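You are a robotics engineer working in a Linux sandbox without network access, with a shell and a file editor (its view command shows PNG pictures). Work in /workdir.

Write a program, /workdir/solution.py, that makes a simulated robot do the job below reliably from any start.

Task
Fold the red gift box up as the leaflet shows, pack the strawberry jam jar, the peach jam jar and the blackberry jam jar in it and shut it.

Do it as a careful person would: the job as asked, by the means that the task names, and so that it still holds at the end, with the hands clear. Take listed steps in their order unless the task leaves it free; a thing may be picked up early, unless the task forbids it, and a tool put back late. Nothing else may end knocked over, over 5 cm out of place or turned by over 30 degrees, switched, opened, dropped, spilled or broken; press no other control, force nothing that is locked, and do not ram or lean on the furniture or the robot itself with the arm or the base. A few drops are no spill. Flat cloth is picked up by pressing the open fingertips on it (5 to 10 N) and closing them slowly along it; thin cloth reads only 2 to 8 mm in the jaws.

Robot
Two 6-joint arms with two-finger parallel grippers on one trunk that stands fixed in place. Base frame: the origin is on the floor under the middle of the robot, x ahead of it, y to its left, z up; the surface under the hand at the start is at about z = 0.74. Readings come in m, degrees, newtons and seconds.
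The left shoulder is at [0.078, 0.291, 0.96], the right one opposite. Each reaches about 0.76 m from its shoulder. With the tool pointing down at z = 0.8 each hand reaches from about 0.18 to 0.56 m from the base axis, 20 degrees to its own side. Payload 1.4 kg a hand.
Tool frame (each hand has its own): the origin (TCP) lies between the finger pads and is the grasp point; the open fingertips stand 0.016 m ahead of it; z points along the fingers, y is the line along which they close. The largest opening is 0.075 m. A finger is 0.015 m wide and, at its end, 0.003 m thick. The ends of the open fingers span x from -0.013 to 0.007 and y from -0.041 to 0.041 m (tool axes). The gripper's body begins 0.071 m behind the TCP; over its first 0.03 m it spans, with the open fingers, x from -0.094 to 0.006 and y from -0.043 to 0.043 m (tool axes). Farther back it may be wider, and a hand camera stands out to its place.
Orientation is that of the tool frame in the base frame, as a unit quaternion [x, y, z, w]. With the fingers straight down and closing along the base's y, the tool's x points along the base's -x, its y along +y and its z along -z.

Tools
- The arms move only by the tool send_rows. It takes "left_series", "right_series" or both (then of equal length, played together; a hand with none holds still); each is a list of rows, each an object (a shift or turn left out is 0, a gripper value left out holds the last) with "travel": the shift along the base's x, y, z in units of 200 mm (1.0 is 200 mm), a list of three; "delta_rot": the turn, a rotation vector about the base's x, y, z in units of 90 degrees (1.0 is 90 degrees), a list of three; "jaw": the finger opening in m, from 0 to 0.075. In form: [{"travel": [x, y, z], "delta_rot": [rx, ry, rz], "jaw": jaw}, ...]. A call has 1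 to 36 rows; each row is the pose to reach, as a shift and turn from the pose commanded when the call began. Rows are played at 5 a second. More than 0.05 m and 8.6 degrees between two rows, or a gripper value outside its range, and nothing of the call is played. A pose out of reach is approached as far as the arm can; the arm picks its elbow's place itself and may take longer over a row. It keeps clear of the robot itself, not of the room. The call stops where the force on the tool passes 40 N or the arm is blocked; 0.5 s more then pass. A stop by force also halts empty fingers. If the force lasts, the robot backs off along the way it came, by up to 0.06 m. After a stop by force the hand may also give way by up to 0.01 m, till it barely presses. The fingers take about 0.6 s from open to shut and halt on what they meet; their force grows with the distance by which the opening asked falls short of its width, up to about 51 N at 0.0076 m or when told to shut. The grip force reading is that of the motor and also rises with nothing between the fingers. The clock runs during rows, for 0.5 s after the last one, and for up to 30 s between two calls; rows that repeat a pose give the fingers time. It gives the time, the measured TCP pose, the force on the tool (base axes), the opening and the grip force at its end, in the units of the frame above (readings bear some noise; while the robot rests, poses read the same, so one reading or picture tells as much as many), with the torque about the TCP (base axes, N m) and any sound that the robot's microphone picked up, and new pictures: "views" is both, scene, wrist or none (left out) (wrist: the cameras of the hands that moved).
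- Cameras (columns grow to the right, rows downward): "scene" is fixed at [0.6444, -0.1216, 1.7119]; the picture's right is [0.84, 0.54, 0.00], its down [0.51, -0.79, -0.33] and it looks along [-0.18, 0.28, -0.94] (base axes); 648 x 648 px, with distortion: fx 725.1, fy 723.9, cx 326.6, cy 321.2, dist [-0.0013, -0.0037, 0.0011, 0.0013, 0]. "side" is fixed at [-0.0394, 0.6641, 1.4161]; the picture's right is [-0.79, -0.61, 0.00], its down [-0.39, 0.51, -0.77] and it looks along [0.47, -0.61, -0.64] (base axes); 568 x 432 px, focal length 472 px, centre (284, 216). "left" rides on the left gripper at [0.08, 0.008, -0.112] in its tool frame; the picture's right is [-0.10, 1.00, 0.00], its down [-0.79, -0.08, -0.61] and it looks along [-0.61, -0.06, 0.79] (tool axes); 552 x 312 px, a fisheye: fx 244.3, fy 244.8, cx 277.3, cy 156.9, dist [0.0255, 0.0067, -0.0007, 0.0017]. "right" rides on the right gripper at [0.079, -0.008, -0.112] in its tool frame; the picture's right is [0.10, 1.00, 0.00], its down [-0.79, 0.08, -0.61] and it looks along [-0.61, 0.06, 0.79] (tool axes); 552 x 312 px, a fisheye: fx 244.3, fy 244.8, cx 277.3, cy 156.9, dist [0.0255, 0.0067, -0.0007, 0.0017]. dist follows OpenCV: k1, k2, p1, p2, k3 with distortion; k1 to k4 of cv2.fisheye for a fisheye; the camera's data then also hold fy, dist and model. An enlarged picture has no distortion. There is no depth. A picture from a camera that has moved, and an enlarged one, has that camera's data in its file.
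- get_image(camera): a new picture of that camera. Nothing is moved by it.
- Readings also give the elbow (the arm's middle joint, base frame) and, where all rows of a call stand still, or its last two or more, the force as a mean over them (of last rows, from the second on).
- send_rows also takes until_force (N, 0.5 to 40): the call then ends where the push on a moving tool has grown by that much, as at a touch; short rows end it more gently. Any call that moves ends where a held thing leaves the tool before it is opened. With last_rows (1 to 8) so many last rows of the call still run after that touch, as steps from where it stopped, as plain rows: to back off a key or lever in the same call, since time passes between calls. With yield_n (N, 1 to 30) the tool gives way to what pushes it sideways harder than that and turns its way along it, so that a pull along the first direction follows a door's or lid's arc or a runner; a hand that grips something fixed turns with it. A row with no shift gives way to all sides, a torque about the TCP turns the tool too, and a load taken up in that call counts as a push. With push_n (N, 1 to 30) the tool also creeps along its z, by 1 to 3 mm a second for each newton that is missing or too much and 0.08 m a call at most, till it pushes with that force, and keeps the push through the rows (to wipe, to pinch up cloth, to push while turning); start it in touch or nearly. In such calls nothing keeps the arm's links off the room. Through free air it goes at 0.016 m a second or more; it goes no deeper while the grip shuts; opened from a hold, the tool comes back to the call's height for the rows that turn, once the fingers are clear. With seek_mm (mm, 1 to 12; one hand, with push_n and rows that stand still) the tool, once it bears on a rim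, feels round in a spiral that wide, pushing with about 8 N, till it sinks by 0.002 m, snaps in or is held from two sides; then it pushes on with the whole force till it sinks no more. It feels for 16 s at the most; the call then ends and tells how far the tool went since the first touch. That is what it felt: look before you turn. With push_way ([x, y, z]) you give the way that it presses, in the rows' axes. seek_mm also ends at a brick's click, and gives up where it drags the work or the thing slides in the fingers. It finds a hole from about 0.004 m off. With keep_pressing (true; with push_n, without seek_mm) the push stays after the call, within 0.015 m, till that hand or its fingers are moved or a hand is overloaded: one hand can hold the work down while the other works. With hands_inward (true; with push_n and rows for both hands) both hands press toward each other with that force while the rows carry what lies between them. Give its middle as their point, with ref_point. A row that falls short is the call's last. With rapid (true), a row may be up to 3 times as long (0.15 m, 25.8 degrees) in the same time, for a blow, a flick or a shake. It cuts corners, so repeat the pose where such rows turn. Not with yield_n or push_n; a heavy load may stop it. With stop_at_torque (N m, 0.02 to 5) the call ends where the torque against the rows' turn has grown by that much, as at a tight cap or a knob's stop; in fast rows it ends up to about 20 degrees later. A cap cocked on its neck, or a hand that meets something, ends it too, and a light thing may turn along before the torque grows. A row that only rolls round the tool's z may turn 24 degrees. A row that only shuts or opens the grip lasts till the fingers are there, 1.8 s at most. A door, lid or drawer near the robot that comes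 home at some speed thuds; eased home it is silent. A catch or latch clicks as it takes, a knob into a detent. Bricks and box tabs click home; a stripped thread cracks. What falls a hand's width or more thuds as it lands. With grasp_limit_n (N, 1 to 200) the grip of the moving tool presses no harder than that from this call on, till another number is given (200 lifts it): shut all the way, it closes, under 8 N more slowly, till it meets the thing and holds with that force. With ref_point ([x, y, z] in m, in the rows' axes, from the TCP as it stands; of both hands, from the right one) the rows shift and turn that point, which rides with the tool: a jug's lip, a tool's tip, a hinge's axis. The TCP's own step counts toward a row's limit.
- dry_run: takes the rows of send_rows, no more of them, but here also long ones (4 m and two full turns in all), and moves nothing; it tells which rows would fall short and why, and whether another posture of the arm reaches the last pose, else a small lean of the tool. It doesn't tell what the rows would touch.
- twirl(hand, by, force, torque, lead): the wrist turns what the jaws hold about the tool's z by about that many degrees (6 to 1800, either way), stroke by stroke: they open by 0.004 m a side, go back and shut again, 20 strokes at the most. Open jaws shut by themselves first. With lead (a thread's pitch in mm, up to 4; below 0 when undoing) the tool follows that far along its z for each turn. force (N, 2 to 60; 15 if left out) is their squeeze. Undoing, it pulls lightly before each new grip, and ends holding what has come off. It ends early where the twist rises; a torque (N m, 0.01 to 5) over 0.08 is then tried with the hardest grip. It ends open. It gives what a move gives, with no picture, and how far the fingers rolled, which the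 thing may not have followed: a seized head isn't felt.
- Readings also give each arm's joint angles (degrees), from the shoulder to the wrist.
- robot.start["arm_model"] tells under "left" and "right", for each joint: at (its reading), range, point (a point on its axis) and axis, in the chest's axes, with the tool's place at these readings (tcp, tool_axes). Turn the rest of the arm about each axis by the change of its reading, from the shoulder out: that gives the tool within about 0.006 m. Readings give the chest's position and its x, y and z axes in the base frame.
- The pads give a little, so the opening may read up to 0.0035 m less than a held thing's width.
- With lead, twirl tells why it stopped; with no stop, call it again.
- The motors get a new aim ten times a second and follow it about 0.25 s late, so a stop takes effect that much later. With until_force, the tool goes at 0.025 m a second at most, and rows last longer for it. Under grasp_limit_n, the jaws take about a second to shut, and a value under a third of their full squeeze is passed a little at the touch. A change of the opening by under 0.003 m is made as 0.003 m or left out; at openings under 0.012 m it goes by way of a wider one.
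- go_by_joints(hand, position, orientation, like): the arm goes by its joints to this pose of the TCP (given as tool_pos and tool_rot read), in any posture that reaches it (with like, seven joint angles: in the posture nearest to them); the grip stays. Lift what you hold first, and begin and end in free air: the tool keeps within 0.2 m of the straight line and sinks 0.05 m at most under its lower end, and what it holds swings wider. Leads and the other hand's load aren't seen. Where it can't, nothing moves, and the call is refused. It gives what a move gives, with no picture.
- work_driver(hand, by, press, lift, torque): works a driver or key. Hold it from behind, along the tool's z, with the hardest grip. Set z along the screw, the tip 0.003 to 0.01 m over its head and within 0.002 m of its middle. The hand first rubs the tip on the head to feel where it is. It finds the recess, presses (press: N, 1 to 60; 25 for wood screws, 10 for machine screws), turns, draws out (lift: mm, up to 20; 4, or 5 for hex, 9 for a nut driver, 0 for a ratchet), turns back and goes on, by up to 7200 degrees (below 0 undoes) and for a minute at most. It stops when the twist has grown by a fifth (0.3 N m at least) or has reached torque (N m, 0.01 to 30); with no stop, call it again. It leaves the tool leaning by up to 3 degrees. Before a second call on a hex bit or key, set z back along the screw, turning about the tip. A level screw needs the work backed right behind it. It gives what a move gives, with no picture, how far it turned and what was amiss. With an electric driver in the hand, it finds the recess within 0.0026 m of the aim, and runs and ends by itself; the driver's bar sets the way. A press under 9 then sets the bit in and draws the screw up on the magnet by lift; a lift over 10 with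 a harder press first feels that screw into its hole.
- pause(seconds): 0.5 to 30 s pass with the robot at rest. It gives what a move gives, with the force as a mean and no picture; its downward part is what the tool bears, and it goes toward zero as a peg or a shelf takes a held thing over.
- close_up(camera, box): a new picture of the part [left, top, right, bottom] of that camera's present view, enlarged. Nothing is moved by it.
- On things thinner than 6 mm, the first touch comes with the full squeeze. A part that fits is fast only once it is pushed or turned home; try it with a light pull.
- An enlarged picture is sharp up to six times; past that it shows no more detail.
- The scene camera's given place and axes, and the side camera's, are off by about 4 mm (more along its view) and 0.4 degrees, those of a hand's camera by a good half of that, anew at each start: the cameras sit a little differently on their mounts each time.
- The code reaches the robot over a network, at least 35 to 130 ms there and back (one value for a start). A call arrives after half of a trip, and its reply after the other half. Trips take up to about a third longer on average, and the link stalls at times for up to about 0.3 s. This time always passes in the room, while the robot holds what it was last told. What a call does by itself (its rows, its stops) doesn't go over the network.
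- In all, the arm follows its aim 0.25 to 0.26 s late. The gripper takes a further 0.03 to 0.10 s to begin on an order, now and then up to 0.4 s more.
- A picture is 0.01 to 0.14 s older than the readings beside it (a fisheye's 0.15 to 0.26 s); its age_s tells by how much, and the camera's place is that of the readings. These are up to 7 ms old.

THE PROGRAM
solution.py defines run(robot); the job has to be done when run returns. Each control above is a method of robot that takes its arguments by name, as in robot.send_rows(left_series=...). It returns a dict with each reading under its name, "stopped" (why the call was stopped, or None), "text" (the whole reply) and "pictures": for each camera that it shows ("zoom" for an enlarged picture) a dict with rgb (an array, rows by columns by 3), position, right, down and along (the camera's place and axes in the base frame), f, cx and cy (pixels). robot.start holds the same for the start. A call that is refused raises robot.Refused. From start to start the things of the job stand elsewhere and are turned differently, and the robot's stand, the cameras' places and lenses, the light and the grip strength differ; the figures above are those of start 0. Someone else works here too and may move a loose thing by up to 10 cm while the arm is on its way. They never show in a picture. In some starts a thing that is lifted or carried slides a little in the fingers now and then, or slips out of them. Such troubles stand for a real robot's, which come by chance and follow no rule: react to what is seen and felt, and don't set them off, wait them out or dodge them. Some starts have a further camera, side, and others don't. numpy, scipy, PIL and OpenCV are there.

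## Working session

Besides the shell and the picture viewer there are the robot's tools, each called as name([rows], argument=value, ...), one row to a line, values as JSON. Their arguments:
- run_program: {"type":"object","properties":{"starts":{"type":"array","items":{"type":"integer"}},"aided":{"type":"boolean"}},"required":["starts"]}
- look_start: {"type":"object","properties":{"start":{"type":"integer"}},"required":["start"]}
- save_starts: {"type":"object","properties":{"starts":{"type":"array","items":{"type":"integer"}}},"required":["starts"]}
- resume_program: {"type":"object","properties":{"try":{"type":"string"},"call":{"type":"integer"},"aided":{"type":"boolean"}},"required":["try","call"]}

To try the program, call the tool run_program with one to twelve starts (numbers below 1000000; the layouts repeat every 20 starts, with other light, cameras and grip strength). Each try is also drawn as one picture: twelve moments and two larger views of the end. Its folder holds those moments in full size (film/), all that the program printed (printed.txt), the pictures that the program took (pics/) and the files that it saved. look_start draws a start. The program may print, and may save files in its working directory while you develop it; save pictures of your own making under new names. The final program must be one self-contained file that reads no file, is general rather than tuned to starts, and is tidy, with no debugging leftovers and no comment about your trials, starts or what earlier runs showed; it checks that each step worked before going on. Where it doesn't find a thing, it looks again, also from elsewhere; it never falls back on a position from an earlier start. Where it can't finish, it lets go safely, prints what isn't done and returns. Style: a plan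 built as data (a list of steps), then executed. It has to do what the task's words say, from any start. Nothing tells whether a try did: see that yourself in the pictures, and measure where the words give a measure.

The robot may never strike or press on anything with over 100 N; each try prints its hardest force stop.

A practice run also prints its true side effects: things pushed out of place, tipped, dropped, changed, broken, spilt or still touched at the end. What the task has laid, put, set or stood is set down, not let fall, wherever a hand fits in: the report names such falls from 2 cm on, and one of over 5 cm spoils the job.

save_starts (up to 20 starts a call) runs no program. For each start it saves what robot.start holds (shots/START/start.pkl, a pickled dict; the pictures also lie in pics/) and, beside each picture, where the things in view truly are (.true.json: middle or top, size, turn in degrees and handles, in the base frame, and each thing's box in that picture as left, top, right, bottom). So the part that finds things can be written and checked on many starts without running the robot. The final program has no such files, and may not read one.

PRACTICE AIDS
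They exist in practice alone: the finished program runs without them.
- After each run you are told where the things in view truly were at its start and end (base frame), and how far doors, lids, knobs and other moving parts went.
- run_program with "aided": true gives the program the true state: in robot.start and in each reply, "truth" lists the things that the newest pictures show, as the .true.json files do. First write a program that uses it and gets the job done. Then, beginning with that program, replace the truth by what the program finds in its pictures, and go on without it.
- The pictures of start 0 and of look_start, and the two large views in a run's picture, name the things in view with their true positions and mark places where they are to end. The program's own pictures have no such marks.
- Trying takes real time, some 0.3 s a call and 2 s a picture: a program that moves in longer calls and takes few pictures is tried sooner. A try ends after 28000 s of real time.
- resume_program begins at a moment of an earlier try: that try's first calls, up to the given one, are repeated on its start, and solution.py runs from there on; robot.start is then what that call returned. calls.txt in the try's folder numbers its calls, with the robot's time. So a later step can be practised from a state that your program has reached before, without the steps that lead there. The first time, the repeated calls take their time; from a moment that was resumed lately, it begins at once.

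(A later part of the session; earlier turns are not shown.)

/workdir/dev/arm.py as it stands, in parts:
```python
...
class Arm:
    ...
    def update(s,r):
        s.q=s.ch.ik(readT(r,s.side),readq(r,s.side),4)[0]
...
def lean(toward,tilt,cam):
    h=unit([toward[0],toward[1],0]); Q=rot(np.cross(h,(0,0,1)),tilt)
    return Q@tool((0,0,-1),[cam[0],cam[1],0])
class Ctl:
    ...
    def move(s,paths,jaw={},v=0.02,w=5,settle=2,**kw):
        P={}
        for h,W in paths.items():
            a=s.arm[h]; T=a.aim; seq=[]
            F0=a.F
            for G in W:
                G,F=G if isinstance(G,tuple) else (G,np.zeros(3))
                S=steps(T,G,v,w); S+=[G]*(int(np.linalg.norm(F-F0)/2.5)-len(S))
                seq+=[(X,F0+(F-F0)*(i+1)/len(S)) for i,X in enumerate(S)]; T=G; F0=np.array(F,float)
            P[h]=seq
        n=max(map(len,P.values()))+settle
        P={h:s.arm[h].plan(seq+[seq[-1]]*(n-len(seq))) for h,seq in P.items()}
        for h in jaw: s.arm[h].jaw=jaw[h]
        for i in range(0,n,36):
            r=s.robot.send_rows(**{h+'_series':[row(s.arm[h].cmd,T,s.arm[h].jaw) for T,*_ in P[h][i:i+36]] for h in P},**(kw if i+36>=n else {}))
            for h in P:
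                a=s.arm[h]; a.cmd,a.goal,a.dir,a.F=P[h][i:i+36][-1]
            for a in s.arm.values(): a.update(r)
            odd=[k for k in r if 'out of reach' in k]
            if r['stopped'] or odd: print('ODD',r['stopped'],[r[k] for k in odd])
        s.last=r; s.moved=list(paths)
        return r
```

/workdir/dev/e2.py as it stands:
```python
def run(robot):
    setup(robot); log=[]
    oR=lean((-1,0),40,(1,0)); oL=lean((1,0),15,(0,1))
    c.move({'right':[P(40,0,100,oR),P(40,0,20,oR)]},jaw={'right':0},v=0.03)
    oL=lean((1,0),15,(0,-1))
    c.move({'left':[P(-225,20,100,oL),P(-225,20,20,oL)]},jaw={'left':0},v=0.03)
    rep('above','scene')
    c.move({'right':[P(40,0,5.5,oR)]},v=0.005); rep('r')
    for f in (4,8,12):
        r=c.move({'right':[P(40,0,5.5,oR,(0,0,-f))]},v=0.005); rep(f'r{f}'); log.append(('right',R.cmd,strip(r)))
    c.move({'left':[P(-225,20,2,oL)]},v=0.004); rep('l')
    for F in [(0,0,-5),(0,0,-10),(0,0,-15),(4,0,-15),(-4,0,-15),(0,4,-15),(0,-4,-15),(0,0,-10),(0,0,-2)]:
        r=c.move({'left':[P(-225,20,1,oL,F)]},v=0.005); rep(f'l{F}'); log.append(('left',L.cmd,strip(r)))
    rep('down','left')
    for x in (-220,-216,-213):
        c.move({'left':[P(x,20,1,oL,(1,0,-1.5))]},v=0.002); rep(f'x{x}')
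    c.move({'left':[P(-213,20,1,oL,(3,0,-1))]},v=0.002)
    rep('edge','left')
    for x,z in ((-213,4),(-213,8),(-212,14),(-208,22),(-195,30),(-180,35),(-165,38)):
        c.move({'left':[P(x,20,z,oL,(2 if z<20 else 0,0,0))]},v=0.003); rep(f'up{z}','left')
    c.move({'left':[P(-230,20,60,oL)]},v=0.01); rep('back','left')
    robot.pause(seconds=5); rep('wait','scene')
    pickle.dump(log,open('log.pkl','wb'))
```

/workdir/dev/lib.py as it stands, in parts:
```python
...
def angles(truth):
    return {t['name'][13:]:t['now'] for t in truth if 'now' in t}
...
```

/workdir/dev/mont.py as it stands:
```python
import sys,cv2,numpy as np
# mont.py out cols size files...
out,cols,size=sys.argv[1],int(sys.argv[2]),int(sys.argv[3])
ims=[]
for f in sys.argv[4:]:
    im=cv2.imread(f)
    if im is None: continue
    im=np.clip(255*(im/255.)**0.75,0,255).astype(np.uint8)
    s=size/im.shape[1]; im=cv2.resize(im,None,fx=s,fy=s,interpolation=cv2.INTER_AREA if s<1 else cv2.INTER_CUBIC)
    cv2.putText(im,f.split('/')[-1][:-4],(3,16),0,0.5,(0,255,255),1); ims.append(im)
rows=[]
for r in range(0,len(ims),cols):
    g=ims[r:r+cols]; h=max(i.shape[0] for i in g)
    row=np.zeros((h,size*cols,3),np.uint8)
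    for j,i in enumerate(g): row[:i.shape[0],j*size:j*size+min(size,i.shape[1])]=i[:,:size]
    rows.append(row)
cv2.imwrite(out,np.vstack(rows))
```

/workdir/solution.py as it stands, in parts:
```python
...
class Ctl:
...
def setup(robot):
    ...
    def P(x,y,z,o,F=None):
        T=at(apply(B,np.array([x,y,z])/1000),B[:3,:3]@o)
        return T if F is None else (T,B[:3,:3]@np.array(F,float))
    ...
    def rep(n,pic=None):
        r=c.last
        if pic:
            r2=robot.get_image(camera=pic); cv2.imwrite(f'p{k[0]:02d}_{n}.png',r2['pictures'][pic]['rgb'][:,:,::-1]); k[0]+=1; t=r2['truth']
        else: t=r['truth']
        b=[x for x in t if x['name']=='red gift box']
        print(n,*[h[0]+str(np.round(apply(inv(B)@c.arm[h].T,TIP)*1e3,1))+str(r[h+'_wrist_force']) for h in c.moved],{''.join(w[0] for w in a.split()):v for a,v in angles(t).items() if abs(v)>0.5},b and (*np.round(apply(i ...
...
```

run_program(starts=[10], aided=true)

```text
start 10: the program ran to its end; ended at 56 s after 41 calls; force stops 0; side effects: none; picture: runs/009_start10/film.png
truly, at the start (base frame, m): red gift box middle [0.349, 0.135, 0.741], turned -94.0 degrees; strawberry jam jar middle [0.284, -0.252, 0.761], turned -77.0 degrees; red gift box inside top [0.353, 0.135, 0.743], turned -94.0 degrees; peach jam jar middle [0.357, -0.235, 0.761], turned -77.0 degrees; blackberry jam jar middle [0.43, -0.218, 0.761], turned -77.0 degrees; tasting jar tray middle [0.357, -0.235, 0.746], turned -77.0 degrees; red gift box front wall middle [0.274, 0.14, 0.741], turned to 0.0 degrees (shut 90.0, open 0.0); red gift box right front ear middle [0.268, 0.033, 0.741], turned to -0.0 degrees (shut 90.0, open 0.0); red gift box right outer wall middle [0.341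, 0.015, 0.741], turned to -0.0 degrees (shut 90.0, open 0.0); red gift box right inner wall middle [0.336, -0.049, 0.741], turned to -0.0 degrees (shut 90.0, open 0.0); red gift box back wall middle [0.425, 0.13, 0.741], turned to -0.0 degrees (shut 90.0, open 0.0); red gift box right wall top middle [0.338, -0.017, 0.741], turned to -0.0 degrees (shut 90.0, open 0.0); red gift box right back ear middle [0.415, 0.022, 0.741], turned to 0.0 degrees (shut 90.0, open 0.0); red gift box left front ear middle [0.283, 0.247, 0.741], turned to -0.0 degrees (shut 90.0, open 0.0); red gift box left outer wall middle [0.358, 0.255, 0.741], turned to -0.0 degrees (shut 90.0, open 0.0); red gift box left back ear middle [0.43, 0.237, 0.741], turned to 0.0 degrees (shut 90.0, open 0.0)
truly, at the end (base frame, m): red gift box middle [0.349, 0.124, 0.741], turned -93.0 degrees; strawberry jam jar middle [0.284, -0.252, 0.761], turned -77.0 degrees; red gift box inside top [0.353, 0.124, 0.743], turned -93.0 degrees; peach jam jar middle [0.357, -0.235, 0.761], turned -77.0 degrees; blackberry jam jar middle [0.43, -0.218, 0.761], turned -77.0 degrees; red gift box right wall top middle [0.34, -0.028, 0.742], turned to -0.0 degrees (shut 90.0, open 0.0); red gift box right outer wall middle [0.342, 0.004, 0.742], turned to 0.0 degrees (shut 90.0, open 0.0); red gift box right inner wall middle [0.338, -0.06, 0.742], turned to -0.0 degrees (shut 90.0, open 0.0); red gift box right front ear middle [0.269, 0.021, 0.741], turned to -0.0 degrees (shut 90.0, open 0.0); red gift box left inner wall middle [0.359, 0.307, 0.742], turned to -0.0 degrees (shut 90.0, open 0.0); red gift box left wall top middle [0.357, 0.276, 0.742], turned to -0.0 degrees (shut 90.0, open 0.0); red gift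 box right back ear middle [0.417, 0.012, 0.742], turned to 0.0 degrees (shut 90.0, open 0.0); red gift box left outer wall middle [0.355, 0.244, 0.742], turned to 0.0 degrees (shut 90.0, open 0.0); red gift box front wall middle [0.274, 0.128, 0.742], turned to -0.0 degrees (shut 90.0, open 0.0); red gift box left back ear middle [0.429, 0.227, 0.742], turned to 0.0 degrees (shut 90.0, open 0.0); red gift box left front ear middle [0.281, 0.235, 0.742], turned to -0.0 degrees (shut 90.0, open 0.0)
truly, parts that move: red gift box front wall turns from 90 (shut) to 0 (open) degrees: 0 at the start, 0 to 0 on the way, -0 at the end; red gift box right front ear turns from 90 (shut) to 0 (open) degrees: -0 at the start, -0 to -0 on the way, -0 at the end; red gift box right outer wall turns from 90 (shut) to 0 (open) degrees: -0 at the start, -0 to -0 on the way, 0 at the end; red gift box right inner wall turns from 90 (shut) to 0 (open) degrees: -0 at the start, -0 to -0 on the way, -0 at the end; red gift box back wall turns from 90 (shut) to 0 (open) degrees: -0 at the start, -0 to -0 on the way, -0 at the end; red gift box right wall top turns from 90 (shut) to 0 (open) degrees: -0 at the start, -0 to -0 on the way, -0 at the end; red gift box right back ear turns from 90 (shut) to 0 (open) degrees: 0 at the start, 0 to 0 on the way, 0 at the end; red gift box left front ear turns from 90 (shut) to 0 (open) degrees: -0 at the start, -0 to -0 on the way, -0 at the end
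ODD None ['row 16 (row 16: the arm would meet the other arm; short by 0.014 m and 4.0 degrees)']
above l[-223.7   15.8   16.6][1.1, -0.9, 1.8] {} (-0.0, -0.0, 1.0, -94.0, 0)
r r[ 92.8  10.2 112.6][-1.2, -1.2, 0.9] {} (-0.0, -0.0, 1.0, -94.0, 0)
r4 r[103.4   2.   97.6][1.4, -0.1, 1.6] {} (-0.0, -0.0, 1.0, -94.0, 0)
r8 r[121.9  -9.3  78.8][0.1, 0.5, 2.0] {} (-0.0, -0.0, 1.0, -94.0, 0)
r12 r[141.9 -21.2  60.9][0.4, -0.1, 1.4] {} (-0.0, -0.0, 1.0, -94.0, 0)
l l[-224.8   18.     1.4][0.5, 0.2, 2.3] {} (-0.0, -0.0, 1.0, -94.0, 0)
l(0, 0, -5) l[-225.9   18.3   -0.3][1.1, 0.5, 8.1] {} (-0.0, -0.0, 1.0, -94.0, 0)
l(0, 0, -10) l[-226.2   18.2   -0.8][0.5, -0.3, 13.9] {} (-0.0, -0.0, 1.0, -94.0, 0)
l(0, 0, -15) l[-226.3   18.1   -1.2][1.3, 0.0, 18.8] {} (-0.0, -0.0, 1.0, -94.0, 0)
l(4, 0, -15) l[-223.2   18.9   -0.7][-0.4, 3.1, 20.2] {} (-0.0, -0.0, 1.0, -94.0, 0)
l(-4, 0, -15) l[-227.6   18.5   -1.1][-0.5, -5.0, 18.1] {} (-0.0, -0.0, 1.0, -94.0, 0)
l(0, 4, -15) l[-226.3   19.5   -1. ][-1.9, 0.3, 19.7] {} (-0.0, -0.0, 1.0, -94.0, 0)
l(0, -4, -15) l[-226.2   16.9   -0.6][2.7, -1.1, 19.0] {} (-0.0, -0.0, 1.0, -94.0, 0)
l(0, 0, -10) l[-225.5   18.5   -0.8][-1.3, -0.5, 14.5] {} (-0.0, -0.0, 1.0, -94.0, 0)
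l(0, 0, -2) l[-225.6   18.6   -0. ][0.6, -0.6, 7.7] {} (-0.0, -0.0, 1.0, -94.0, 0)
down l[-225.6   18.6   -0. ][0.6, -0.6, 7.7] {} (-0.0, -0.0, 1.0, -94.0, 0)
x-220 l[-223.2   18.4   -0. ][3.5, 4.1, 0.9] {} (-0.0, -0.0, 1.0, -94.0, 0)
x-216 l[-219.4   19.4    0.1][3.3, 4.1, 1.6] {} (-0.0, -0.0, 1.0, -94.0, 0)
x-213 l[-210.9   19.8    0.3][4.6, 2.8, -0.5] {} (-0.0, -0.0, 1.0, -94.0, 0)
edge l[-201.5   20.5    1.2][2.6, 1.6, -1.8] {} (10.0, 1.0, 1.0, -93.0, 0)
up4 l[-199.2   13.2    4. ][-0.4, 0.9, -1.2] {} (11.0, 1.0, 1.0, -93.0, 0)
up8 l[-200.3   16.8    8.2][-0.6, 0.5, -2.4] {} (11.0, 1.0, 1.0, -93.0, 0)
up14 l[-200.    16.9   14.7][-0.6, 0.2, -2.3] {} (11.0, 1.0, 1.0, -93.0, 0)
up22 l[-204.2   19.4   21.2][1.6, 1.1, -2.2] {} (11.0, 1.0, 1.0, -93.0, 0)
up30 l[-192.6   20.2   29.4][4.8, 1.4, -1.9] {} (11.0, 1.0, 1.0, -93.0, 0)
up35 l[-177.5   18.6   34.5][4.5, 2.0, -1.5] {} (11.0, 1.0, 1.0, -93.0, 0)
up38 l[-164.2   18.1   37.1][5.4, 1.5, -0.8] {} (11.0, 1.0, 1.0, -93.0, 0)
back l[-231.3   18.6   58.6][-5.3, -2.9, 1.0] {} (11.0, 1.0, 1.0, -93.0, 0)
wait l[-231.3   18.6   58.6][-5.3, -2.9, 1.0] {} (11.0, 1.0, 1.0, -93.0, 0)
```

```bash
cd /workdir; python3 - <<'E'
s=open('/workdir/dev/e2.py').read()
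s=s.replace("""    c.move({'right':[P(40,0,100,oR),P(40,0,20,oR)]},jaw={'right':0},v=0.03)\n""","").replace("    rep('above'","""    c.move({'right':[P(40,0,100,oR),P(40,0,20,oR)]},jaw={'right':0},v=0.03)\n    rep('above'""")
s=s.replace("[(0,0,-5),(0,0,-10),(0,0,-15),(4,0,-15),(-4,0,-15),(0,4,-15),(0,-4,-15),(0,0,-10),(0,0,-2)]","[(0,0,-2)]").replace("(-220,-216,-213)","(-220,-216,-213,-211)")
open('/workdir/dev/e2.py','w').write(s)
s=open('/workdir/dev/arm.py').read()
s=s.replace("[r[k] for k in odd])","[r[k] for k in odd]); raise SystemError('odd')")
open('/workdir/dev/arm.py','w').write(s)
E
cat dev/lib.py dev/arm.py dev/head.py dev/e2.py > solution.py
```

```text
(no output)
```

run_program(starts=[10], aided=true)

```text
start 10: the program ran to its end; ended at 47 s after 34 calls; force stops 0; side effects: gift is still touched; picture: runs/010_start10/film.png
truly, at the start (base frame, m): red gift box middle [0.349, 0.135, 0.741], turned -94.0 degrees; strawberry jam jar middle [0.284, -0.252, 0.761], turned -77.0 degrees; red gift box inside top [0.353, 0.135, 0.743], turned -94.0 degrees; peach jam jar middle [0.357, -0.235, 0.761], turned -77.0 degrees; blackberry jam jar middle [0.43, -0.218, 0.761], turned -77.0 degrees; tasting jar tray middle [0.357, -0.235, 0.746], turned -77.0 degrees; red gift box front wall middle [0.274, 0.14, 0.741], turned to 0.0 degrees (shut 90.0, open 0.0); red gift box right front ear middle [0.268, 0.033, 0.741], turned to -0.0 degrees (shut 90.0, open 0.0); red gift box right outer wall middle [0.341, 0.015, 0.741], turned to -0.0 degrees (shut 90.0, open 0.0); red gift box right inner wall middle [0.336, -0.049, 0.741], turned to -0.0 degrees (shut 90.0, open 0.0); red gift box back wall middle [0.425,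 0.13, 0.741], turned to -0.0 degrees (shut 90.0, open 0.0); red gift box right wall top middle [0.338, -0.017, 0.741], turned to -0.0 degrees (shut 90.0, open 0.0); red gift box right back ear middle [0.415, 0.022, 0.741], turned to 0.0 degrees (shut 90.0, open 0.0); red gift box left front ear middle [0.283, 0.247, 0.741], turned to -0.0 degrees (shut 90.0, open 0.0); red gift box left outer wall middle [0.358, 0.255, 0.741], turned to -0.0 degrees (shut 90.0, open 0.0); red gift box left back ear middle [0.43, 0.237, 0.741], turned to 0.0 degrees (shut 90.0, open 0.0)
truly, at the end (base frame, m): red gift box middle [0.35, 0.136, 0.741], turned -94.0 degrees; strawberry jam jar middle [0.284, -0.252, 0.761], turned -77.0 degrees; red gift box inside top [0.354, 0.135, 0.743], turned -94.0 degrees; peach jam jar middle [0.357, -0.235, 0.761], turned -77.0 degrees; blackberry jam jar middle [0.43, -0.218, 0.761], turned -77.0 degrees; red gift box right outer wall middle [0.341, 0.016, 0.741], turned to 0.0 degrees (shut 90.0, open 0.0); red gift box left inner wall middle [0.363, 0.319, 0.743], turned to 0.2 degrees (shut 90.0, open 0.0); red gift box back wall middle [0.425, 0.13, 0.741], turned to 0.0 degrees (shut 90.0, open 0.0); red gift box right back ear middle [0.416, 0.023, 0.742], turned to 0.0 degrees (shut 90.0, open 0.0); red gift box front wall middle [0.275, 0.141, 0.742], turned to 0.0 degrees (shut 90.0, open 0.0); red gift box right front ear middle [0.268, 0.034, 0.742], turned to 0.0 degrees (shut 90.0, open 0.0); red gift box right wall top middle [0.339, -0.016, 0.742], turned to -0.0 degrees (shut 90.0, open 0.0); red gift box left wall top middle [0.36, 0.288, 0.742], turned to 0.3 degrees (shut 90.0, open 0.0); red gift box right inner wall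 middle [0.337, -0.048, 0.742], turned to -0.0 degrees (shut 90.0, open 0.0); red gift box left outer wall middle [0.358, 0.255, 0.742], turned to 0.8 degrees (shut 90.0, open 0.0); red gift box right lid wing middle [0.491, 0.025, 0.741], turned to 0.0 degrees (shut 90.0, open 0.0)
truly, parts that move: red gift box front wall turns from 90 (shut) to 0 (open) degrees: 0 at the start, 0 to 0 on the way, 0 at the end; red gift box right front ear turns from 90 (shut) to 0 (open) degrees: -0 at the start, -0 to -0 on the way, 0 at the end; red gift box right outer wall turns from 90 (shut) to 0 (open) degrees: -0 at the start, -0 to -0 on the way, 0 at the end; red gift box right inner wall turns from 90 (shut) to 0 (open) degrees: -0 at the start, -0 to -0 on the way, -0 at the end; red gift box back wall turns from 90 (shut) to 0 (open) degrees: -0 at the start, -0 to -0 on the way, 0 at the end; red gift box right wall top turns from 90 (shut) to 0 (open) degrees: -0 at the start, -0 to -0 on the way, -0 at the end; red gift box right back ear turns from 90 (shut) to 0 (open) degrees: 0 at the start, 0 to 0 on the way, 0 at the end; red gift box left front ear turns from 90 (shut) to 0 (open) degrees: -0 at the start, -0 to -0 on the way, 0 at the end
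above r[43.6 -1.6 15.8][0.3, -0.2, 2.0] {} (-0.0, -0.0, 1.0, -94.0, 0)
r r[41.   0.6  5.7][0.2, -0.5, 4.1] {} (-0.0, 1.0, 1.0, -94.0, 0)
r4 r[41.6  0.1  4.9][-0.9, -0.7, 7.6] {} (-0.0, 1.0, 1.0, -94.0, 0)
r8 r[41.8 -0.8  3.2][-0.9, -2.1, 13.1] {} (-0.0, 1.0, 1.0, -94.0, 0)
r12 r[43.1 -1.5  2. ][-1.5, -3.0, 18.0] {} (-0.0, 1.0, 1.0, -94.0, 0)
l l[-226.5   17.     1.5][0.0, -0.3, 1.7] {} (-0.0, 1.0, 1.0, -94.0, 0)
l(0, 0, -2) l[-227.1   17.1   -0.2][0.7, 0.3, 5.4] {} (-0.0, 1.0, 1.0, -94.0, 0)
down l[-227.1   17.1   -0.2][0.7, 0.3, 5.4] {} (-0.0, 1.0, 1.0, -94.0, 0)
x-220 l[-222.2   18.3    0.1][3.6, 4.1, 0.4] {} (-1.0, 1.0, 1.0, -94.0, 0)
x-216 l[-215.    19.6   -0.1][3.3, 2.6, -1.9] {} (-1.0, 1.0, 1.0, -94.0, 0)
x-213 l[-212.3   19.8   -0. ][4.6, 4.0, -0.5] {} (-1.0, 1.0, 1.0, -94.0, 0)
x-211 l[-211.5   19.8   -0. ][3.8, 3.6, 0.0] {} (-1.0, 1.0, 1.0, -94.0, 0)
edge l[-209.5   19.2    0.2][-2.5, 0.5, 1.0] {} (-1.0, 1.0, 1.0, -94.0, 0)
up4 l[-209.7   19.4    2.6][0.5, 0.7, -2.6] {'low': 1.0} (-1.0, 1.0, 1.0, -94.0, 0)
up8 l[-207.8   18.2    9.4][0.3, 0.5, -2.4] {'low': 0.8} (-1.0, 1.0, 1.0, -94.0, 0)
up14 l[-205.9   17.9   14.2][-0.2, 0.7, -1.6] {'low': 0.8} (-1.0, 1.0, 1.0, -94.0, 0)
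up22 l[-207.4   21.1   22.8][3.6, 1.9, -2.3] {'low': 0.8} (-1.0, 1.0, 1.0, -94.0, 0)
up30 l[-194.    18.8   28.9][4.5, 2.2, -1.5] {'low': 0.8} (-1.0, 1.0, 1.0, -94.0, 0)
up35 l[-179.    19.    33.6][2.9, 1.3, -1.7] {'low': 0.8} (-1.0, 1.0, 1.0, -94.0, 0)
up38 l[-165.4   18.9   37.1][4.5, 2.3, -1.9] {'low': 0.8} (-1.0, 1.0, 1.0, -94.0, 0)
back l[-231.1   19.5   58.9][-4.6, -2.1, 0.4] {'low': 0.8} (-1.0, 1.0, 1.0, -94.0, 0)
wait l[-231.1   19.5   58.9][-4.6, -2.1, 0.4] {'low': 0.8} (-1.0, 1.0, 1.0, -94.0, 0)
```

```bash
cd /workdir; d=$(ls -d runs/*|tail -1); python3 dev/mont.py /tmp/a.png 2 650 $d/p0[1-4]*.png
```

```text
(no output)
```

View /tmp/a.png

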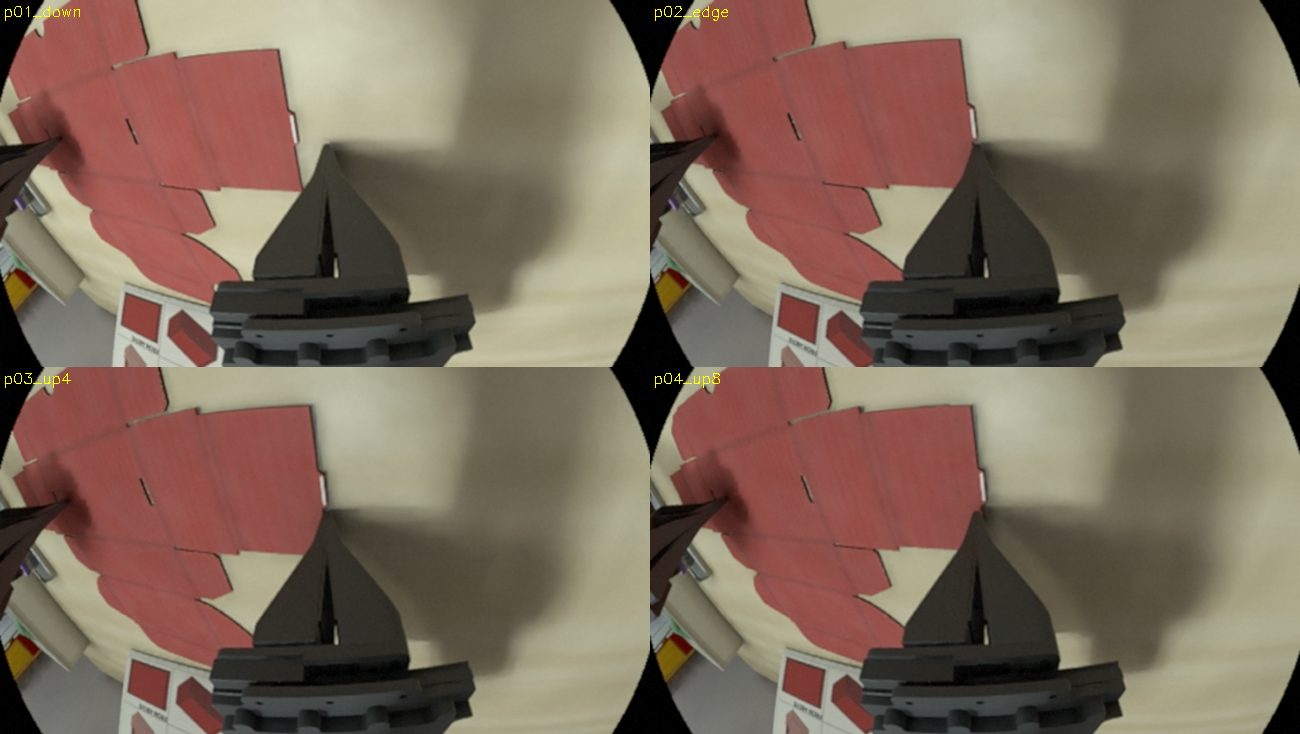

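```bash
cd /workdir; cat > dev/e2.py <<'E'
def run(robot):
    setup(robot); log=[]
    oR=lean((-1,0),40,(1,0)); oL=lean((1,0),15,(0,-1))
    c.move({'left':[P(-225,20,100,oL),P(-225,20,20,oL)]},jaw={'left':0},v=0.03)
    c.move({'right':[P(40,0,100,oR),P(40,0,20,oR)]},jaw={'right':0},v=0.03)
    c.move({'right':[P(40,0,5.5,oR),P(40,0,5.5,oR,(0,0,-14))]},v=0.005); rep('r','scene')
    for ln,f in [(15,4),(25,4),(5,4),(35,4),(15,7),(25,7)]:
        oL=lean((1,0),ln,(0,-1))
        c.move({'left':[P(-222,20,15,oL)]},v=0.01)
        c.move({'left':[P(-222,20,1,oL,(0,0,-2)),P(-211,20,1,oL,(1.5,0,-2)),P(-210,20,1,oL,(f,0,-1))]},v=0.002); rep(f'edge {ln} {f}')
        for x,z in ((-210,3),(-210,6),(-209,12)):
            c.move({'left':[P(x,20,z,oL,(f,0,0))]},v=0.002); rep(f'up{z}')
        a=angles(c.last['truth'])
        if sum(v for k,v in a.items() if k.startswith('left') and 'wall' in k)>4: break
    rep('lifted','left')
    for x,z in ((-200,22),(-190,30),(-175,35),(-160,38),(-140,38)):
        c.move({'left':[P(x,20,z,oL)]},v=0.003); rep(f'up{z}','left')
    c.move({'left':[P(-230,20,40,oL)]},v=0.01); rep('back','left')
    robot.pause(seconds=5); rep('wait','scene')
E
cat dev/lib.py dev/arm.py dev/head.py dev/e2.py > solution.py
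```

```text
(no output)
```

run_program(starts=[10], aided=true)

```text
start 10: the program ran to its end; ended at 42 s after 24 calls; force stops 0; side effects: gift is still touched; picture: runs/011_start10/film.png
truly, at the start (base frame, m): red gift box middle [0.349, 0.135, 0.741], turned -94.0 degrees; strawberry jam jar middle [0.284, -0.252, 0.761], turned -77.0 degrees; red gift box inside top [0.353, 0.135, 0.743], turned -94.0 degrees; peach jam jar middle [0.357, -0.235, 0.761], turned -77.0 degrees; blackberry jam jar middle [0.43, -0.218, 0.761], turned -77.0 degrees; tasting jar tray middle [0.357, -0.235, 0.746], turned -77.0 degrees; red gift box front wall middle [0.274, 0.14, 0.741], turned to 0.0 degrees (shut 90.0, open 0.0); red gift box right front ear middle [0.268, 0.033, 0.741], turned to -0.0 degrees (shut 90.0, open 0.0); red gift box right outer wall middle [0.341, 0.015, 0.741], turned to -0.0 degrees (shut 90.0, open 0.0); red gift box right inner wall middle [0.336, -0.049, 0.741], turned to -0.0 degrees (shut 90.0, open 0.0); red gift box back wall middle [0.425, 0.13, 0.741], turned to -0.0 degrees (shut 90.0, open 0.0); red gift box right wall top middle [0.338, -0.017, 0.741], turned to -0.0 degrees (shut 90.0, open 0.0); red gift box right back ear middle [0.415, 0.022, 0.741], turned to 0.0 degrees (shut 90.0, open 0.0); red gift box left front ear middle [0.283, 0.247, 0.741], turned to -0.0 degrees (shut 90.0, open 0.0); red gift box left outer wall middle [0.358, 0.255, 0.741], turned to -0.0 degrees (shut 90.0, open 0.0); red gift box left back ear middle [0.43, 0.237, 0.741], turned to 0.0 degrees (shut 90.0, open 0.0)
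truly, at the end (base frame, m): red gift box middle [0.349, 0.135, 0.741], turned -94.0 degrees; strawberry jam jar middle [0.284, -0.252, 0.761], turned -77.0 degrees; red gift box inside top [0.353, 0.135, 0.743], turned -94.0 degrees; peach jam jar middle [0.357, -0.235, 0.761], turned -77.0 degrees; blackberry jam jar middle [0.43, -0.218, 0.761], turned -77.0 degrees; red gift box right outer wall middle [0.341, 0.015, 0.742], turned to 0.0 degrees (shut 90.0, open 0.0); red gift box left inner wall middle [0.362, 0.319, 0.742], turned to -0.1 degrees (shut 90.0, open 0.0); red gift box right front ear middle [0.268, 0.033, 0.742], turned to 0.0 degrees (shut 90.0, open 0.0); red gift box right back ear middle [0.416, 0.023, 0.742], turned to 0.0 degrees (shut 90.0, open 0.0); red gift box front wall middle [0.274, 0.14, 0.742], turned to 0.0 degrees (shut 90.0, open 0.0); red gift box back wall middle [0.425, 0.13, 0.741], turned to 0.0 degrees (shut 90.0, open 0.0); red gift box right wall top middle [0.339, -0.017, 0.742], turned to -0.0 degrees (shut 90.0, open 0.0); red gift box left wall top middle [0.36, 0.287, 0.742], turned to -0.2 degrees (shut 90.0, open 0.0); red gift box left outer wall middle [0.358, 0.255, 0.742], turned to 0.3 degrees (shut 90.0, open 0.0); red gift box right inner wall middle [0.336, -0.048, 0.742], turned to -0.0 degrees (shut 90.0, open 0.0); red gift box left back ear middle [0.431, 0.237, 0.742], turned to 0.0 degrees (shut 90.0, open 0.0)
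truly, parts that move: red gift box front wall turns from 90 (shut) to 0 (open) degrees: 0 at the start, 0 to 0 on the way, 0 at the end; red gift box right front ear turns from 90 (shut) to 0 (open) degrees: -0 at the start, -0 to -0 on the way, 0 at the end; red gift box right outer wall turns from 90 (shut) to 0 (open) degrees: -0 at the start, -0 to -0 on the way, 0 at the end; red gift box right inner wall turns from 90 (shut) to 0 (open) degrees: -0 at the start, -0 to -0 on the way, -0 at the end; red gift box back wall turns from 90 (shut) to 0 (open) degrees: -0 at the start, -0 to -0 on the way, 0 at the end; red gift box right wall top turns from 90 (shut) to 0 (open) degrees: -0 at the start, -0 to -0 on the way, -0 at the end; red gift box right back ear turns from 90 (shut) to 0 (open) degrees: 0 at the start, 0 to 0 on the way, 0 at the end; red gift box left front ear turns from 90 (shut) to 0 (open) degrees: -0 at the start, -0 to -0 on the way, 0 at the end
r r[45.2 -3.3  1.2][-1.7, -3.2, 20.6] {} (-0.0, -0.0, 1.0, -94.0, 0)
edge 15 4 l[-209.8   19.     0.4][5.4, 6.1, -0.6] {} (-0.0, -0.0, 1.0, -94.0, 0)
up3 l[-209.8   19.     1.5][2.1, 5.4, -2.3] {} (-0.0, -0.0, 1.0, -94.0, 0)
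up6 l[-209.8   18.9    5.9][-1.1, 4.2, -2.1] {'liw': 0.6, 'lwt': 0.9, 'low': 1.9} (-0.0, -0.0, 1.0, -94.0, 0)
up12 l[-209.3   19.    12.1][0.9, 3.3, -2.3] {'liw': 2.3, 'lwt': 2.6, 'low': 3.2} (-0.0, -0.0, 1.0, -94.0, 0)
lifted l[-209.3   19.    12.1][0.9, 3.3, -2.3] {'liw': 2.3, 'lwt': 2.6, 'low': 3.2} (-0.0, -0.0, 1.0, -94.0, 0)
up22 l[-208.9   19.3   20.6][4.3, 4.6, -1.3] {'liw': 4.0, 'lwt': 4.4, 'low': 5.4} (-0.0, -0.0, 1.0, -94.0, 0)
up30 l[-206.    19.2   27.9][3.4, 5.5, -0.4] {'liw': 7.8, 'lwt': 8.1, 'low': 5.4} (-0.0, -0.0, 1.0, -94.0, 0)
up35 l[-174.8   19.1   33.7][4.4, 1.5, -0.9] {} (-0.0, -0.0, 1.0, -94.0, 0)
up38 l[-160.8   17.2   36.6][3.4, 0.8, -1.5] {} (-0.0, -0.0, 1.0, -94.0, 0)
up38 l[-140.8   17.4   36.1][4.7, 1.2, -0.8] {} (-0.0, -0.0, 1.0, -94.0, 0)
back l[-230.2   17.8   37.1][-2.8, -2.4, 0.3] {} (-0.0, -0.0, 1.0, -94.0, 0)
wait l[-230.2   17.8   37.1][-2.8, -2.4, 0.3] {} (-0.0, -0.0, 1.0, -94.0, 0)
```

```bash
cd /workdir
cat > dev/e2.py <<'E'
def run(robot):
    setup(robot); log=[]
    oL=lean((1,0),15,(-1,0)); o=lambda ln:lean((-1,0),ln,(0,-1))
    c.move({'left':[P(-30,0,100,oL),P(-30,0,20,oL)]},jaw={'left':0},v=0.03)
    c.move({'right':[P(222,20,100,o(20)),P(222,20,20,o(20))]},jaw={'right':0},v=0.03)
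    c.move({'left':[P(-30,0,3,oL),P(-30,0,3,oL,(0,0,-12))]},v=0.005); rep('r','scene')
    f=-4
    c.move({'right':[P(222,20,1,o(25),(0,0,-2)),P(211,20,1,o(25),(-1.5,0,-2)),P(210,20,1,o(25),(f,0,-1))]},v=0.002); rep('edge')
    for x,z,ln in ((210,3,25),(210,6,25),(209,12,30),(209,12,45),(209,12,55)):
        c.move({'right':[P(x,20,z,o(ln),(f,0,0))]},v=0.002,w=2); rep(f'up{z}')
    rep('lifted','right')
    for x,z in ((200,10),(185,10),(160,10),(130,15)):
        c.move({'right':[P(x,20,z,o(55))]},v=0.003); rep(f'in{x}','right')
    for x,z in ((120,25),(105,30),(92,35),(75,35),(60,30)):
        c.move({'right':[P(x,20,z,o(55))]},v=0.005); rep(f'in{x}','right')
        c.move({'right':[P(150,20,12,o(55))]},v=0.008); rep('back')
    robot.pause(seconds=5); rep('wait','scene')
E
cat dev/lib.py dev/arm.py dev/head.py dev/e2.py > solution.py
```

```text
(no output)
```

run_program(starts=[10], aided=true)

```text
start 10: the program crashed; ended at 15 s after 5 calls; force stops 1, the hardest at 40 N; side effects: gift is still touched; gift right inner is still touched; picture: runs/012_start10/film.png
truly, at the start (base frame, m): red gift box middle [0.349, 0.135, 0.741], turned -94.0 degrees; strawberry jam jar middle [0.284, -0.252, 0.761], turned -77.0 degrees; red gift box inside top [0.353, 0.135, 0.743], turned -94.0 degrees; peach jam jar middle [0.357, -0.235, 0.761], turned -77.0 degrees; blackberry jam jar middle [0.43, -0.218, 0.761], turned -77.0 degrees; tasting jar tray middle [0.357, -0.235, 0.746], turned -77.0 degrees; red gift box front wall middle [0.274, 0.14, 0.741], turned to 0.0 degrees (shut 90.0, open 0.0); red gift box right front ear middle [0.268, 0.033, 0.741], turned to -0.0 degrees (shut 90.0, open 0.0); red gift box right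 outer wall middle [0.341, 0.015, 0.741], turned to -0.0 degrees (shut 90.0, open 0.0); red gift box right inner wall middle [0.336, -0.049, 0.741], turned to -0.0 degrees (shut 90.0, open 0.0); red gift box back wall middle [0.425, 0.13, 0.741], turned to -0.0 degrees (shut 90.0, open 0.0); red gift box right wall top middle [0.338, -0.017, 0.741], turned to -0.0 degrees (shut 90.0, open 0.0); red gift box right back ear middle [0.415, 0.022, 0.741], turned to 0.0 degrees (shut 90.0, open 0.0); red gift box left front ear middle [0.283, 0.247, 0.741], turned to -0.0 degrees (shut 90.0, open 0.0); red gift box left outer wall middle [0.358, 0.255, 0.741], turned to -0.0 degrees (shut 90.0, open 0.0); red gift box left back ear middle [0.43, 0.237, 0.741], turned to 0.0 degrees (shut 90.0, open 0.0)
truly, at the end (base frame, m): red gift box middle [0.349, 0.136, 0.742], turned -94.0 degrees; strawberry jam jar middle [0.284, -0.252, 0.761], turned -77.0 degrees; red gift box inside top [0.353, 0.135, 0.743], turned -94.0 degrees; peach jam jar middle [0.357, -0.235, 0.761], turned -77.0 degrees; blackberry jam jar middle [0.43, -0.218, 0.761], turned -77.0 degrees; red gift box right inner wall middle [0.336, -0.048, 0.742], turned to 0.0 degrees (shut 90.0, open 0.0); red gift box right wall top middle [0.338, -0.016, 0.742], turned to 0.0 degrees (shut 90.0, open 0.0); red gift box front wall middle [0.274, 0.141, 0.742], turned to 0.1 degrees (shut 90.0, open 0.0); red gift box left outer wall middle [0.358, 0.255, 0.742], turned to 0.1 degrees (shut 90.0, open 0.0); red gift box back wall middle [0.425, 0.13, 0.742], turned to 0.0 degrees (shut 90.0, open 0.0); red gift box right outer wall middle [0.341, 0.016, 0.742], turned to 0.0 degrees (shut 90.0, open 0.0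); red gift box left front ear middle [0.284, 0.248, 0.742], turned to 0.0 degrees (shut 90.0, open 0.0); red gift box left back ear middle [0.431, 0.237, 0.742], turned to 0.0 degrees (shut 90.0, open 0.0); red gift box left wall top middle [0.361, 0.288, 0.742], turned to 0.0 degrees (shut 90.0, open 0.0); red gift box right back ear middle [0.415, 0.023, 0.742], turned to 0.0 degrees (shut 90.0, open 0.0); red gift box right front ear middle [0.268, 0.034, 0.742], turned to 0.0 degrees (shut 90.0, open 0.0)
truly, parts that move: red gift box front wall turns from 90 (shut) to 0 (open) degrees: 0 at the start, 0 to 0.1 on the way, 0.1 at the end; red gift box right front ear turns from 90 (shut) to 0 (open) degrees: -0 at the start, -0 to -0 on the way, 0 at the end; red gift box right outer wall turns from 90 (shut) to 0 (open) degrees: -0 at the start, -0 to -0 on the way, 0 at the end; red gift box right inner wall turns from 90 (shut) to 0 (open) degrees: -0 at the start, -0 to -0 on the way, 0 at the end; red gift box back wall turns from 90 (shut) to 0 (open) degrees: -0 at the start, -0 to -0 on the way, 0 at the end; red gift box right wall top turns from 90 (shut) to 0 (open) degrees: -0 at the start, -0 to -0 on the way, 0 at the end; red gift box right back ear turns from 90 (shut) to 0 (open) degrees: 0 at the start, 0 to 0 on the way, 0 at the end; red gift box left front ear turns from 90 (shut) to 0 (open) degrees: -0 at the start, -0 to -0 on the way, 0 at the end
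r l[-31.1  -3.6   3.9][0.0, -0.9, 18.6] {} (-0.0, -0.0, 1.0, -94.0, 0)
ODD stopped in row 19 (left hand): the force on the tool passed its limit at 40 N (the readings are from after the stop); the commanded pose is now the measured one []
Traceback (most recent call last):
  File "solution.py", line 192, in run
    c.move({'right':[P(222,20,1,o(25),(0,0,-2)),P(211,20,1,o(25),(-1.5,0,-2)),P(210,20,1,o(25),(f,0,-1))]},v=0.002); rep('edge')
    ~~~~~~^^^^^^^^^^^^^^^^^^^^^^^^^^^^^^^^^^^^^^^^^^^^^^^^^^^^^^^^^^^^^^^^^^^^^^^^^^^^^^^^^^^^^^^^^^^^^^^^^^^^^^^^^
  File "solution.py", line 166, in move
    if r['stopped'] or odd: print('ODD',r['stopped'],[r[k] for k in odd]); raise SystemError('odd')
                                                                           ^^^^^^^^^^^^^^^^^^^^^^^^
SystemError: odd
```

```bash
cd /workdir; cat > dev/e3.py <<'E'
def run(robot):
    setup(robot); log=[]
    oL=lean((1,0),15,(-1,0)); o=lambda ln:lean((-1,0),ln,(0,-1))
    c.move({'left':[P(-30,0,100,oL),P(-30,0,20,oL)]},jaw={'left':0},v=0.03)
    c.move({'right':[P(222,20,100,o(20)),P(222,20,20,o(20))]},jaw={'right':0},v=0.03)
    c.move({'left':[P(-30,0,3,oL),P(-30,0,3,oL,(0,0,-12))]},v=0.005); rep('r','scene')
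    def both(n):
        c.moved=['left','right']; rep(n); print('   ',c.last['left_joint angles'],c.last['left_torque'])
    for i in range(4):
        c.last=robot.pause(seconds=1.5)
        for a in c.arm.values(): a.update(c.last)
        both('pause')
    f=-4
    for W in [P(222,20,1,o(25),(0,0,-2)),P(216,20,1,o(25),(-1.5,0,-2)),P(213,20,1,o(25),(-1.5,0,-2)),P(211,20,1,o(25),(-1.5,0,-2)),P(210,20,1,o(25),(f,0,-1))]:
        c.move({'right':[W]},v=0.002); both('edge')
E
cat dev/lib.py dev/arm.py dev/head.py dev/e3.py > solution.py
```

```text
(no output)
```

run_program(starts=[10], aided=true)

```text
start 10: the program crashed; ended at 28 s after 13 calls; force stops 1, the hardest at 40 N; side effects: gift is still touched; gift right inner is still touched; picture: runs/013_start10/film.png
truly, at the start (base frame, m): red gift box middle [0.349, 0.135, 0.741], turned -94.0 degrees; strawberry jam jar middle [0.284, -0.252, 0.761], turned -77.0 degrees; red gift box inside top [0.353, 0.135, 0.743], turned -94.0 degrees; peach jam jar middle [0.357, -0.235, 0.761], turned -77.0 degrees; blackberry jam jar middle [0.43, -0.218, 0.761], turned -77.0 degrees; tasting jar tray middle [0.357, -0.235, 0.746], turned -77.0 degrees; red gift box front wall middle [0.274, 0.14, 0.741], turned to 0.0 degrees (shut 90.0, open 0.0); red gift box right front ear middle [0.268, 0.033, 0.741], turned to -0.0 degrees (shut 90.0, open 0.0); red gift box right outer wall middle [0.341, 0.015, 0.741], turned to -0.0 degrees (shut 90.0, open 0.0); red gift box right inner wall middle [0.336, -0.049, 0.741], turned to -0.0 degrees (shut 90.0, open 0.0); red gift box back wall middle [0.425, 0.13, 0.741], turned to -0.0 degrees (shut 90.0, open 0.0); red gift box right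 wall top middle [0.338, -0.017, 0.741], turned to -0.0 degrees (shut 90.0, open 0.0); red gift box right back ear middle [0.415, 0.022, 0.741], turned to 0.0 degrees (shut 90.0, open 0.0); red gift box left front ear middle [0.283, 0.247, 0.741], turned to -0.0 degrees (shut 90.0, open 0.0); red gift box left outer wall middle [0.358, 0.255, 0.741], turned to -0.0 degrees (shut 90.0, open 0.0); red gift box left back ear middle [0.43, 0.237, 0.741], turned to 0.0 degrees (shut 90.0, open 0.0)
truly, at the end (base frame, m): red gift box middle [0.349, 0.136, 0.742], turned -94.0 degrees; strawberry jam jar middle [0.284, -0.252, 0.761], turned -77.0 degrees; red gift box inside top [0.353, 0.136, 0.743], turned -94.0 degrees; peach jam jar middle [0.357, -0.235, 0.761], turned -77.0 degrees; blackberry jam jar middle [0.43, -0.218, 0.761], turned -77.0 degrees; red gift box right inner wall middle [0.336, -0.047, 0.742], turned to 0.0 degrees (shut 90.0, open 0.0); red gift box right wall top middle [0.339, -0.016, 0.742], turned to 0.0 degrees (shut 90.0, open 0.0); red gift box front wall middle [0.274, 0.142, 0.742], turned to 0.1 degrees (shut 90.0, open 0.0); red gift box left outer wall middle [0.358, 0.256, 0.742], turned to 0.2 degrees (shut 90.0, open 0.0); red gift box back wall middle [0.425, 0.131, 0.742], turned to 0.0 degrees (shut 90.0, open 0.0); red gift box right outer wall middle [0.341, 0.017, 0.742], turned to 0.0 degrees (shut 90.0, open 0.0); red gift box left front ear middle [0.283, 0.249, 0.742], turned to 0.0 degrees (shut 90.0, open 0.0); red gift box left back ear middle [0.431, 0.238, 0.742], turned to 0.0 degrees (shut 90.0, open 0.0); red gift box left wall top middle [0.36, 0.288, 0.742], turned to -0.0 degrees (shut 90.0, open 0.0);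 red gift box right back ear middle [0.416, 0.024, 0.742], turned to 0.0 degrees (shut 90.0, open 0.0); red gift box right front ear middle [0.268, 0.034, 0.742], turned to 0.0 degrees (shut 90.0, open 0.0)
truly, parts that move: red gift box front wall turns from 90 (shut) to 0 (open) degrees: 0 at the start, 0 to 0.1 on the way, 0.1 at the end; red gift box right front ear turns from 90 (shut) to 0 (open) degrees: -0 at the start, -0 to -0 on the way, 0 at the end; red gift box right outer wall turns from 90 (shut) to 0 (open) degrees: -0 at the start, -0 to -0 on the way, 0 at the end; red gift box right inner wall turns from 90 (shut) to 0 (open) degrees: -0 at the start, -0 to -0 on the way, 0 at the end; red gift box back wall turns from 90 (shut) to 0 (open) degrees: -0 at the start, -0 to -0 on the way, 0 at the end; red gift box right wall top turns from 90 (shut) to 0 (open) degrees: -0 at the start, -0 to -0 on the way, 0 at the end; red gift box right back ear turns from 90 (shut) to 0 (open) degrees: 0 at the start, 0 to 0 on the way, 0 at the end; red gift box left front ear turns from 90 (shut) to 0 (open) degrees: -0 at the start, -0 to -0 on the way, 0 at the end
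r l[-31.4  -3.5   3.9][-0.2, -0.7, 18.7] {} (-0.0, -0.0, 1.0, -94.0, 0)
pause l[-31.4  -3.5   3.9][-0.2, 0.4, 18.7] r[225.3  16.4  16. ][1.7, -0.6, 1.8] {} (-0.0, -0.0, 1.0, -94.0, 0)
    [22.9, 29.9, 0.0, 121.2, 27.3, 74.6, -67.9] [0.06, -0.04, -0.04]
pause l[-31.4  -3.5   3.9][-0.1, 0.3, 18.7] r[225.2  16.2  15.9][1.1, 0.2, 2.4] {} (-0.0, -0.0, 1.0, -94.0, 0)
    [22.9, 29.9, 0.0, 121.2, 27.3, 74.6, -67.9] [0.04, -0.03, -0.01]
pause l[-31.5  -3.5   3.8][-2.3, 0.1, 18.9] r[225.5  16.1  15.7][1.4, -0.6, 1.7] {} (-0.0, -0.0, 1.0, -94.0, 0)
    [22.9, 30.0, 0.0, 121.2, 27.3, 74.6, -67.9] [-0.01, -0.16, -0.03]
pause l[-31.5  -3.5   3.8][-2.1, 0.8, 18.9] r[225.5  15.9  15.6][1.3, 0.6, 0.7] {} (-0.0, -0.0, 1.0, -94.0, 0)
    [22.9, 30.0, 0.0, 121.2, 27.3, 74.6, -67.9] [0.03, -0.14, -0.02]
edge l[-31.5  -3.4   3.8][-1.8, 0.2, 18.8] r[226.7  16.2  -0.2][0.2, -1.2, 6.2] {} (-0.0, -0.0, 1.0, -94.0, 0)
    [22.9, 30.0, 0.0, 121.2, 27.3, 74.7, -67.9] [0.02, -0.07, -0.02]
edge l[-31.6  -3.4   3.8][-1.8, 0.6, 18.5] r[226.   16.3  -0.1][-3.9, -7.1, 7.2] {} (-0.0, -0.0, 1.0, -94.0, 0)
    [22.9, 30.0, 0.0, 121.2, 27.3, 74.7, -67.9] [0.02, -0.05, 0.0]
edge l[-31.6  -3.4   3.8][-0.6, 0.4, 17.9] r[225.7  16.2  -0.1][-4.7, -7.9, 7.1] {} (-0.0, -0.0, 1.0, -94.0, 0)
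    [22.9, 30.0, 0.0, 121.2, 27.3, 74.7, -67.9] [0.02, -0.09, -0.01]
edge l[-31.6  -3.4   3.8][-2.6, 0.0, 18.3] r[225.4  16.4  -0.1][-4.4, -9.1, 8.8] {} (-0.0, -0.0, 1.0, -94.0, 0)
    [22.9, 30.0, 0.0, 121.2, 27.3, 74.7, -67.9] [-0.01, -0.14, -0.02]
ODD stopped in row 3 (left hand): the force on the tool passed its limit at 40 N (the readings are from after the stop); the commanded pose is now the measured one []
Traceback (most recent call last):
  File "solution.py", line 199, in run
    c.move({'right':[W]},v=0.002); both('edge')
    ~~~~~~^^^^^^^^^^^^^^^^^^^^^^^
  File "solution.py", line 166, in move
    if r['stopped'] or odd: print('ODD',r['stopped'],[r[k] for k in odd]); raise SystemError('odd')
                                                                           ^^^^^^^^^^^^^^^^^^^^^^^^
SystemError: odd
```

```bash
cd /workdir
python3 - <<'E'
s=open('/workdir/dev/e2.py').read()
s=s.replace("(0,0,-12)","(0,0,-9)").replace("P(222,20,100,o(20)),P(222,20,20,o(20))","P(216,20,100,o(20)),P(216,20,12,o(20))")
i=s.index("    c.move({'right':[P(222,20,1"); j=s.index("    for x,z,ln")
s=s[:i]+"""    c.move({'right':[P(216,20,-1,o(20))]},v=0.002); rep('down')
    c.move({'right':[P(211,20,0,o(20),(-2,0,-0.5)),P(210,20,0,o(20),(f,0,-0.5))]},v=0.001); rep('edge')
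"""+s[j:].replace("(210,3,25),(210,6,25)","(210,3,20),(210,6,20)")
open('/workdir/dev/e2.py','w').write(s)
E
cat dev/lib.py dev/arm.py dev/head.py dev/e2.py > solution.py
```

```text
(no output)
```

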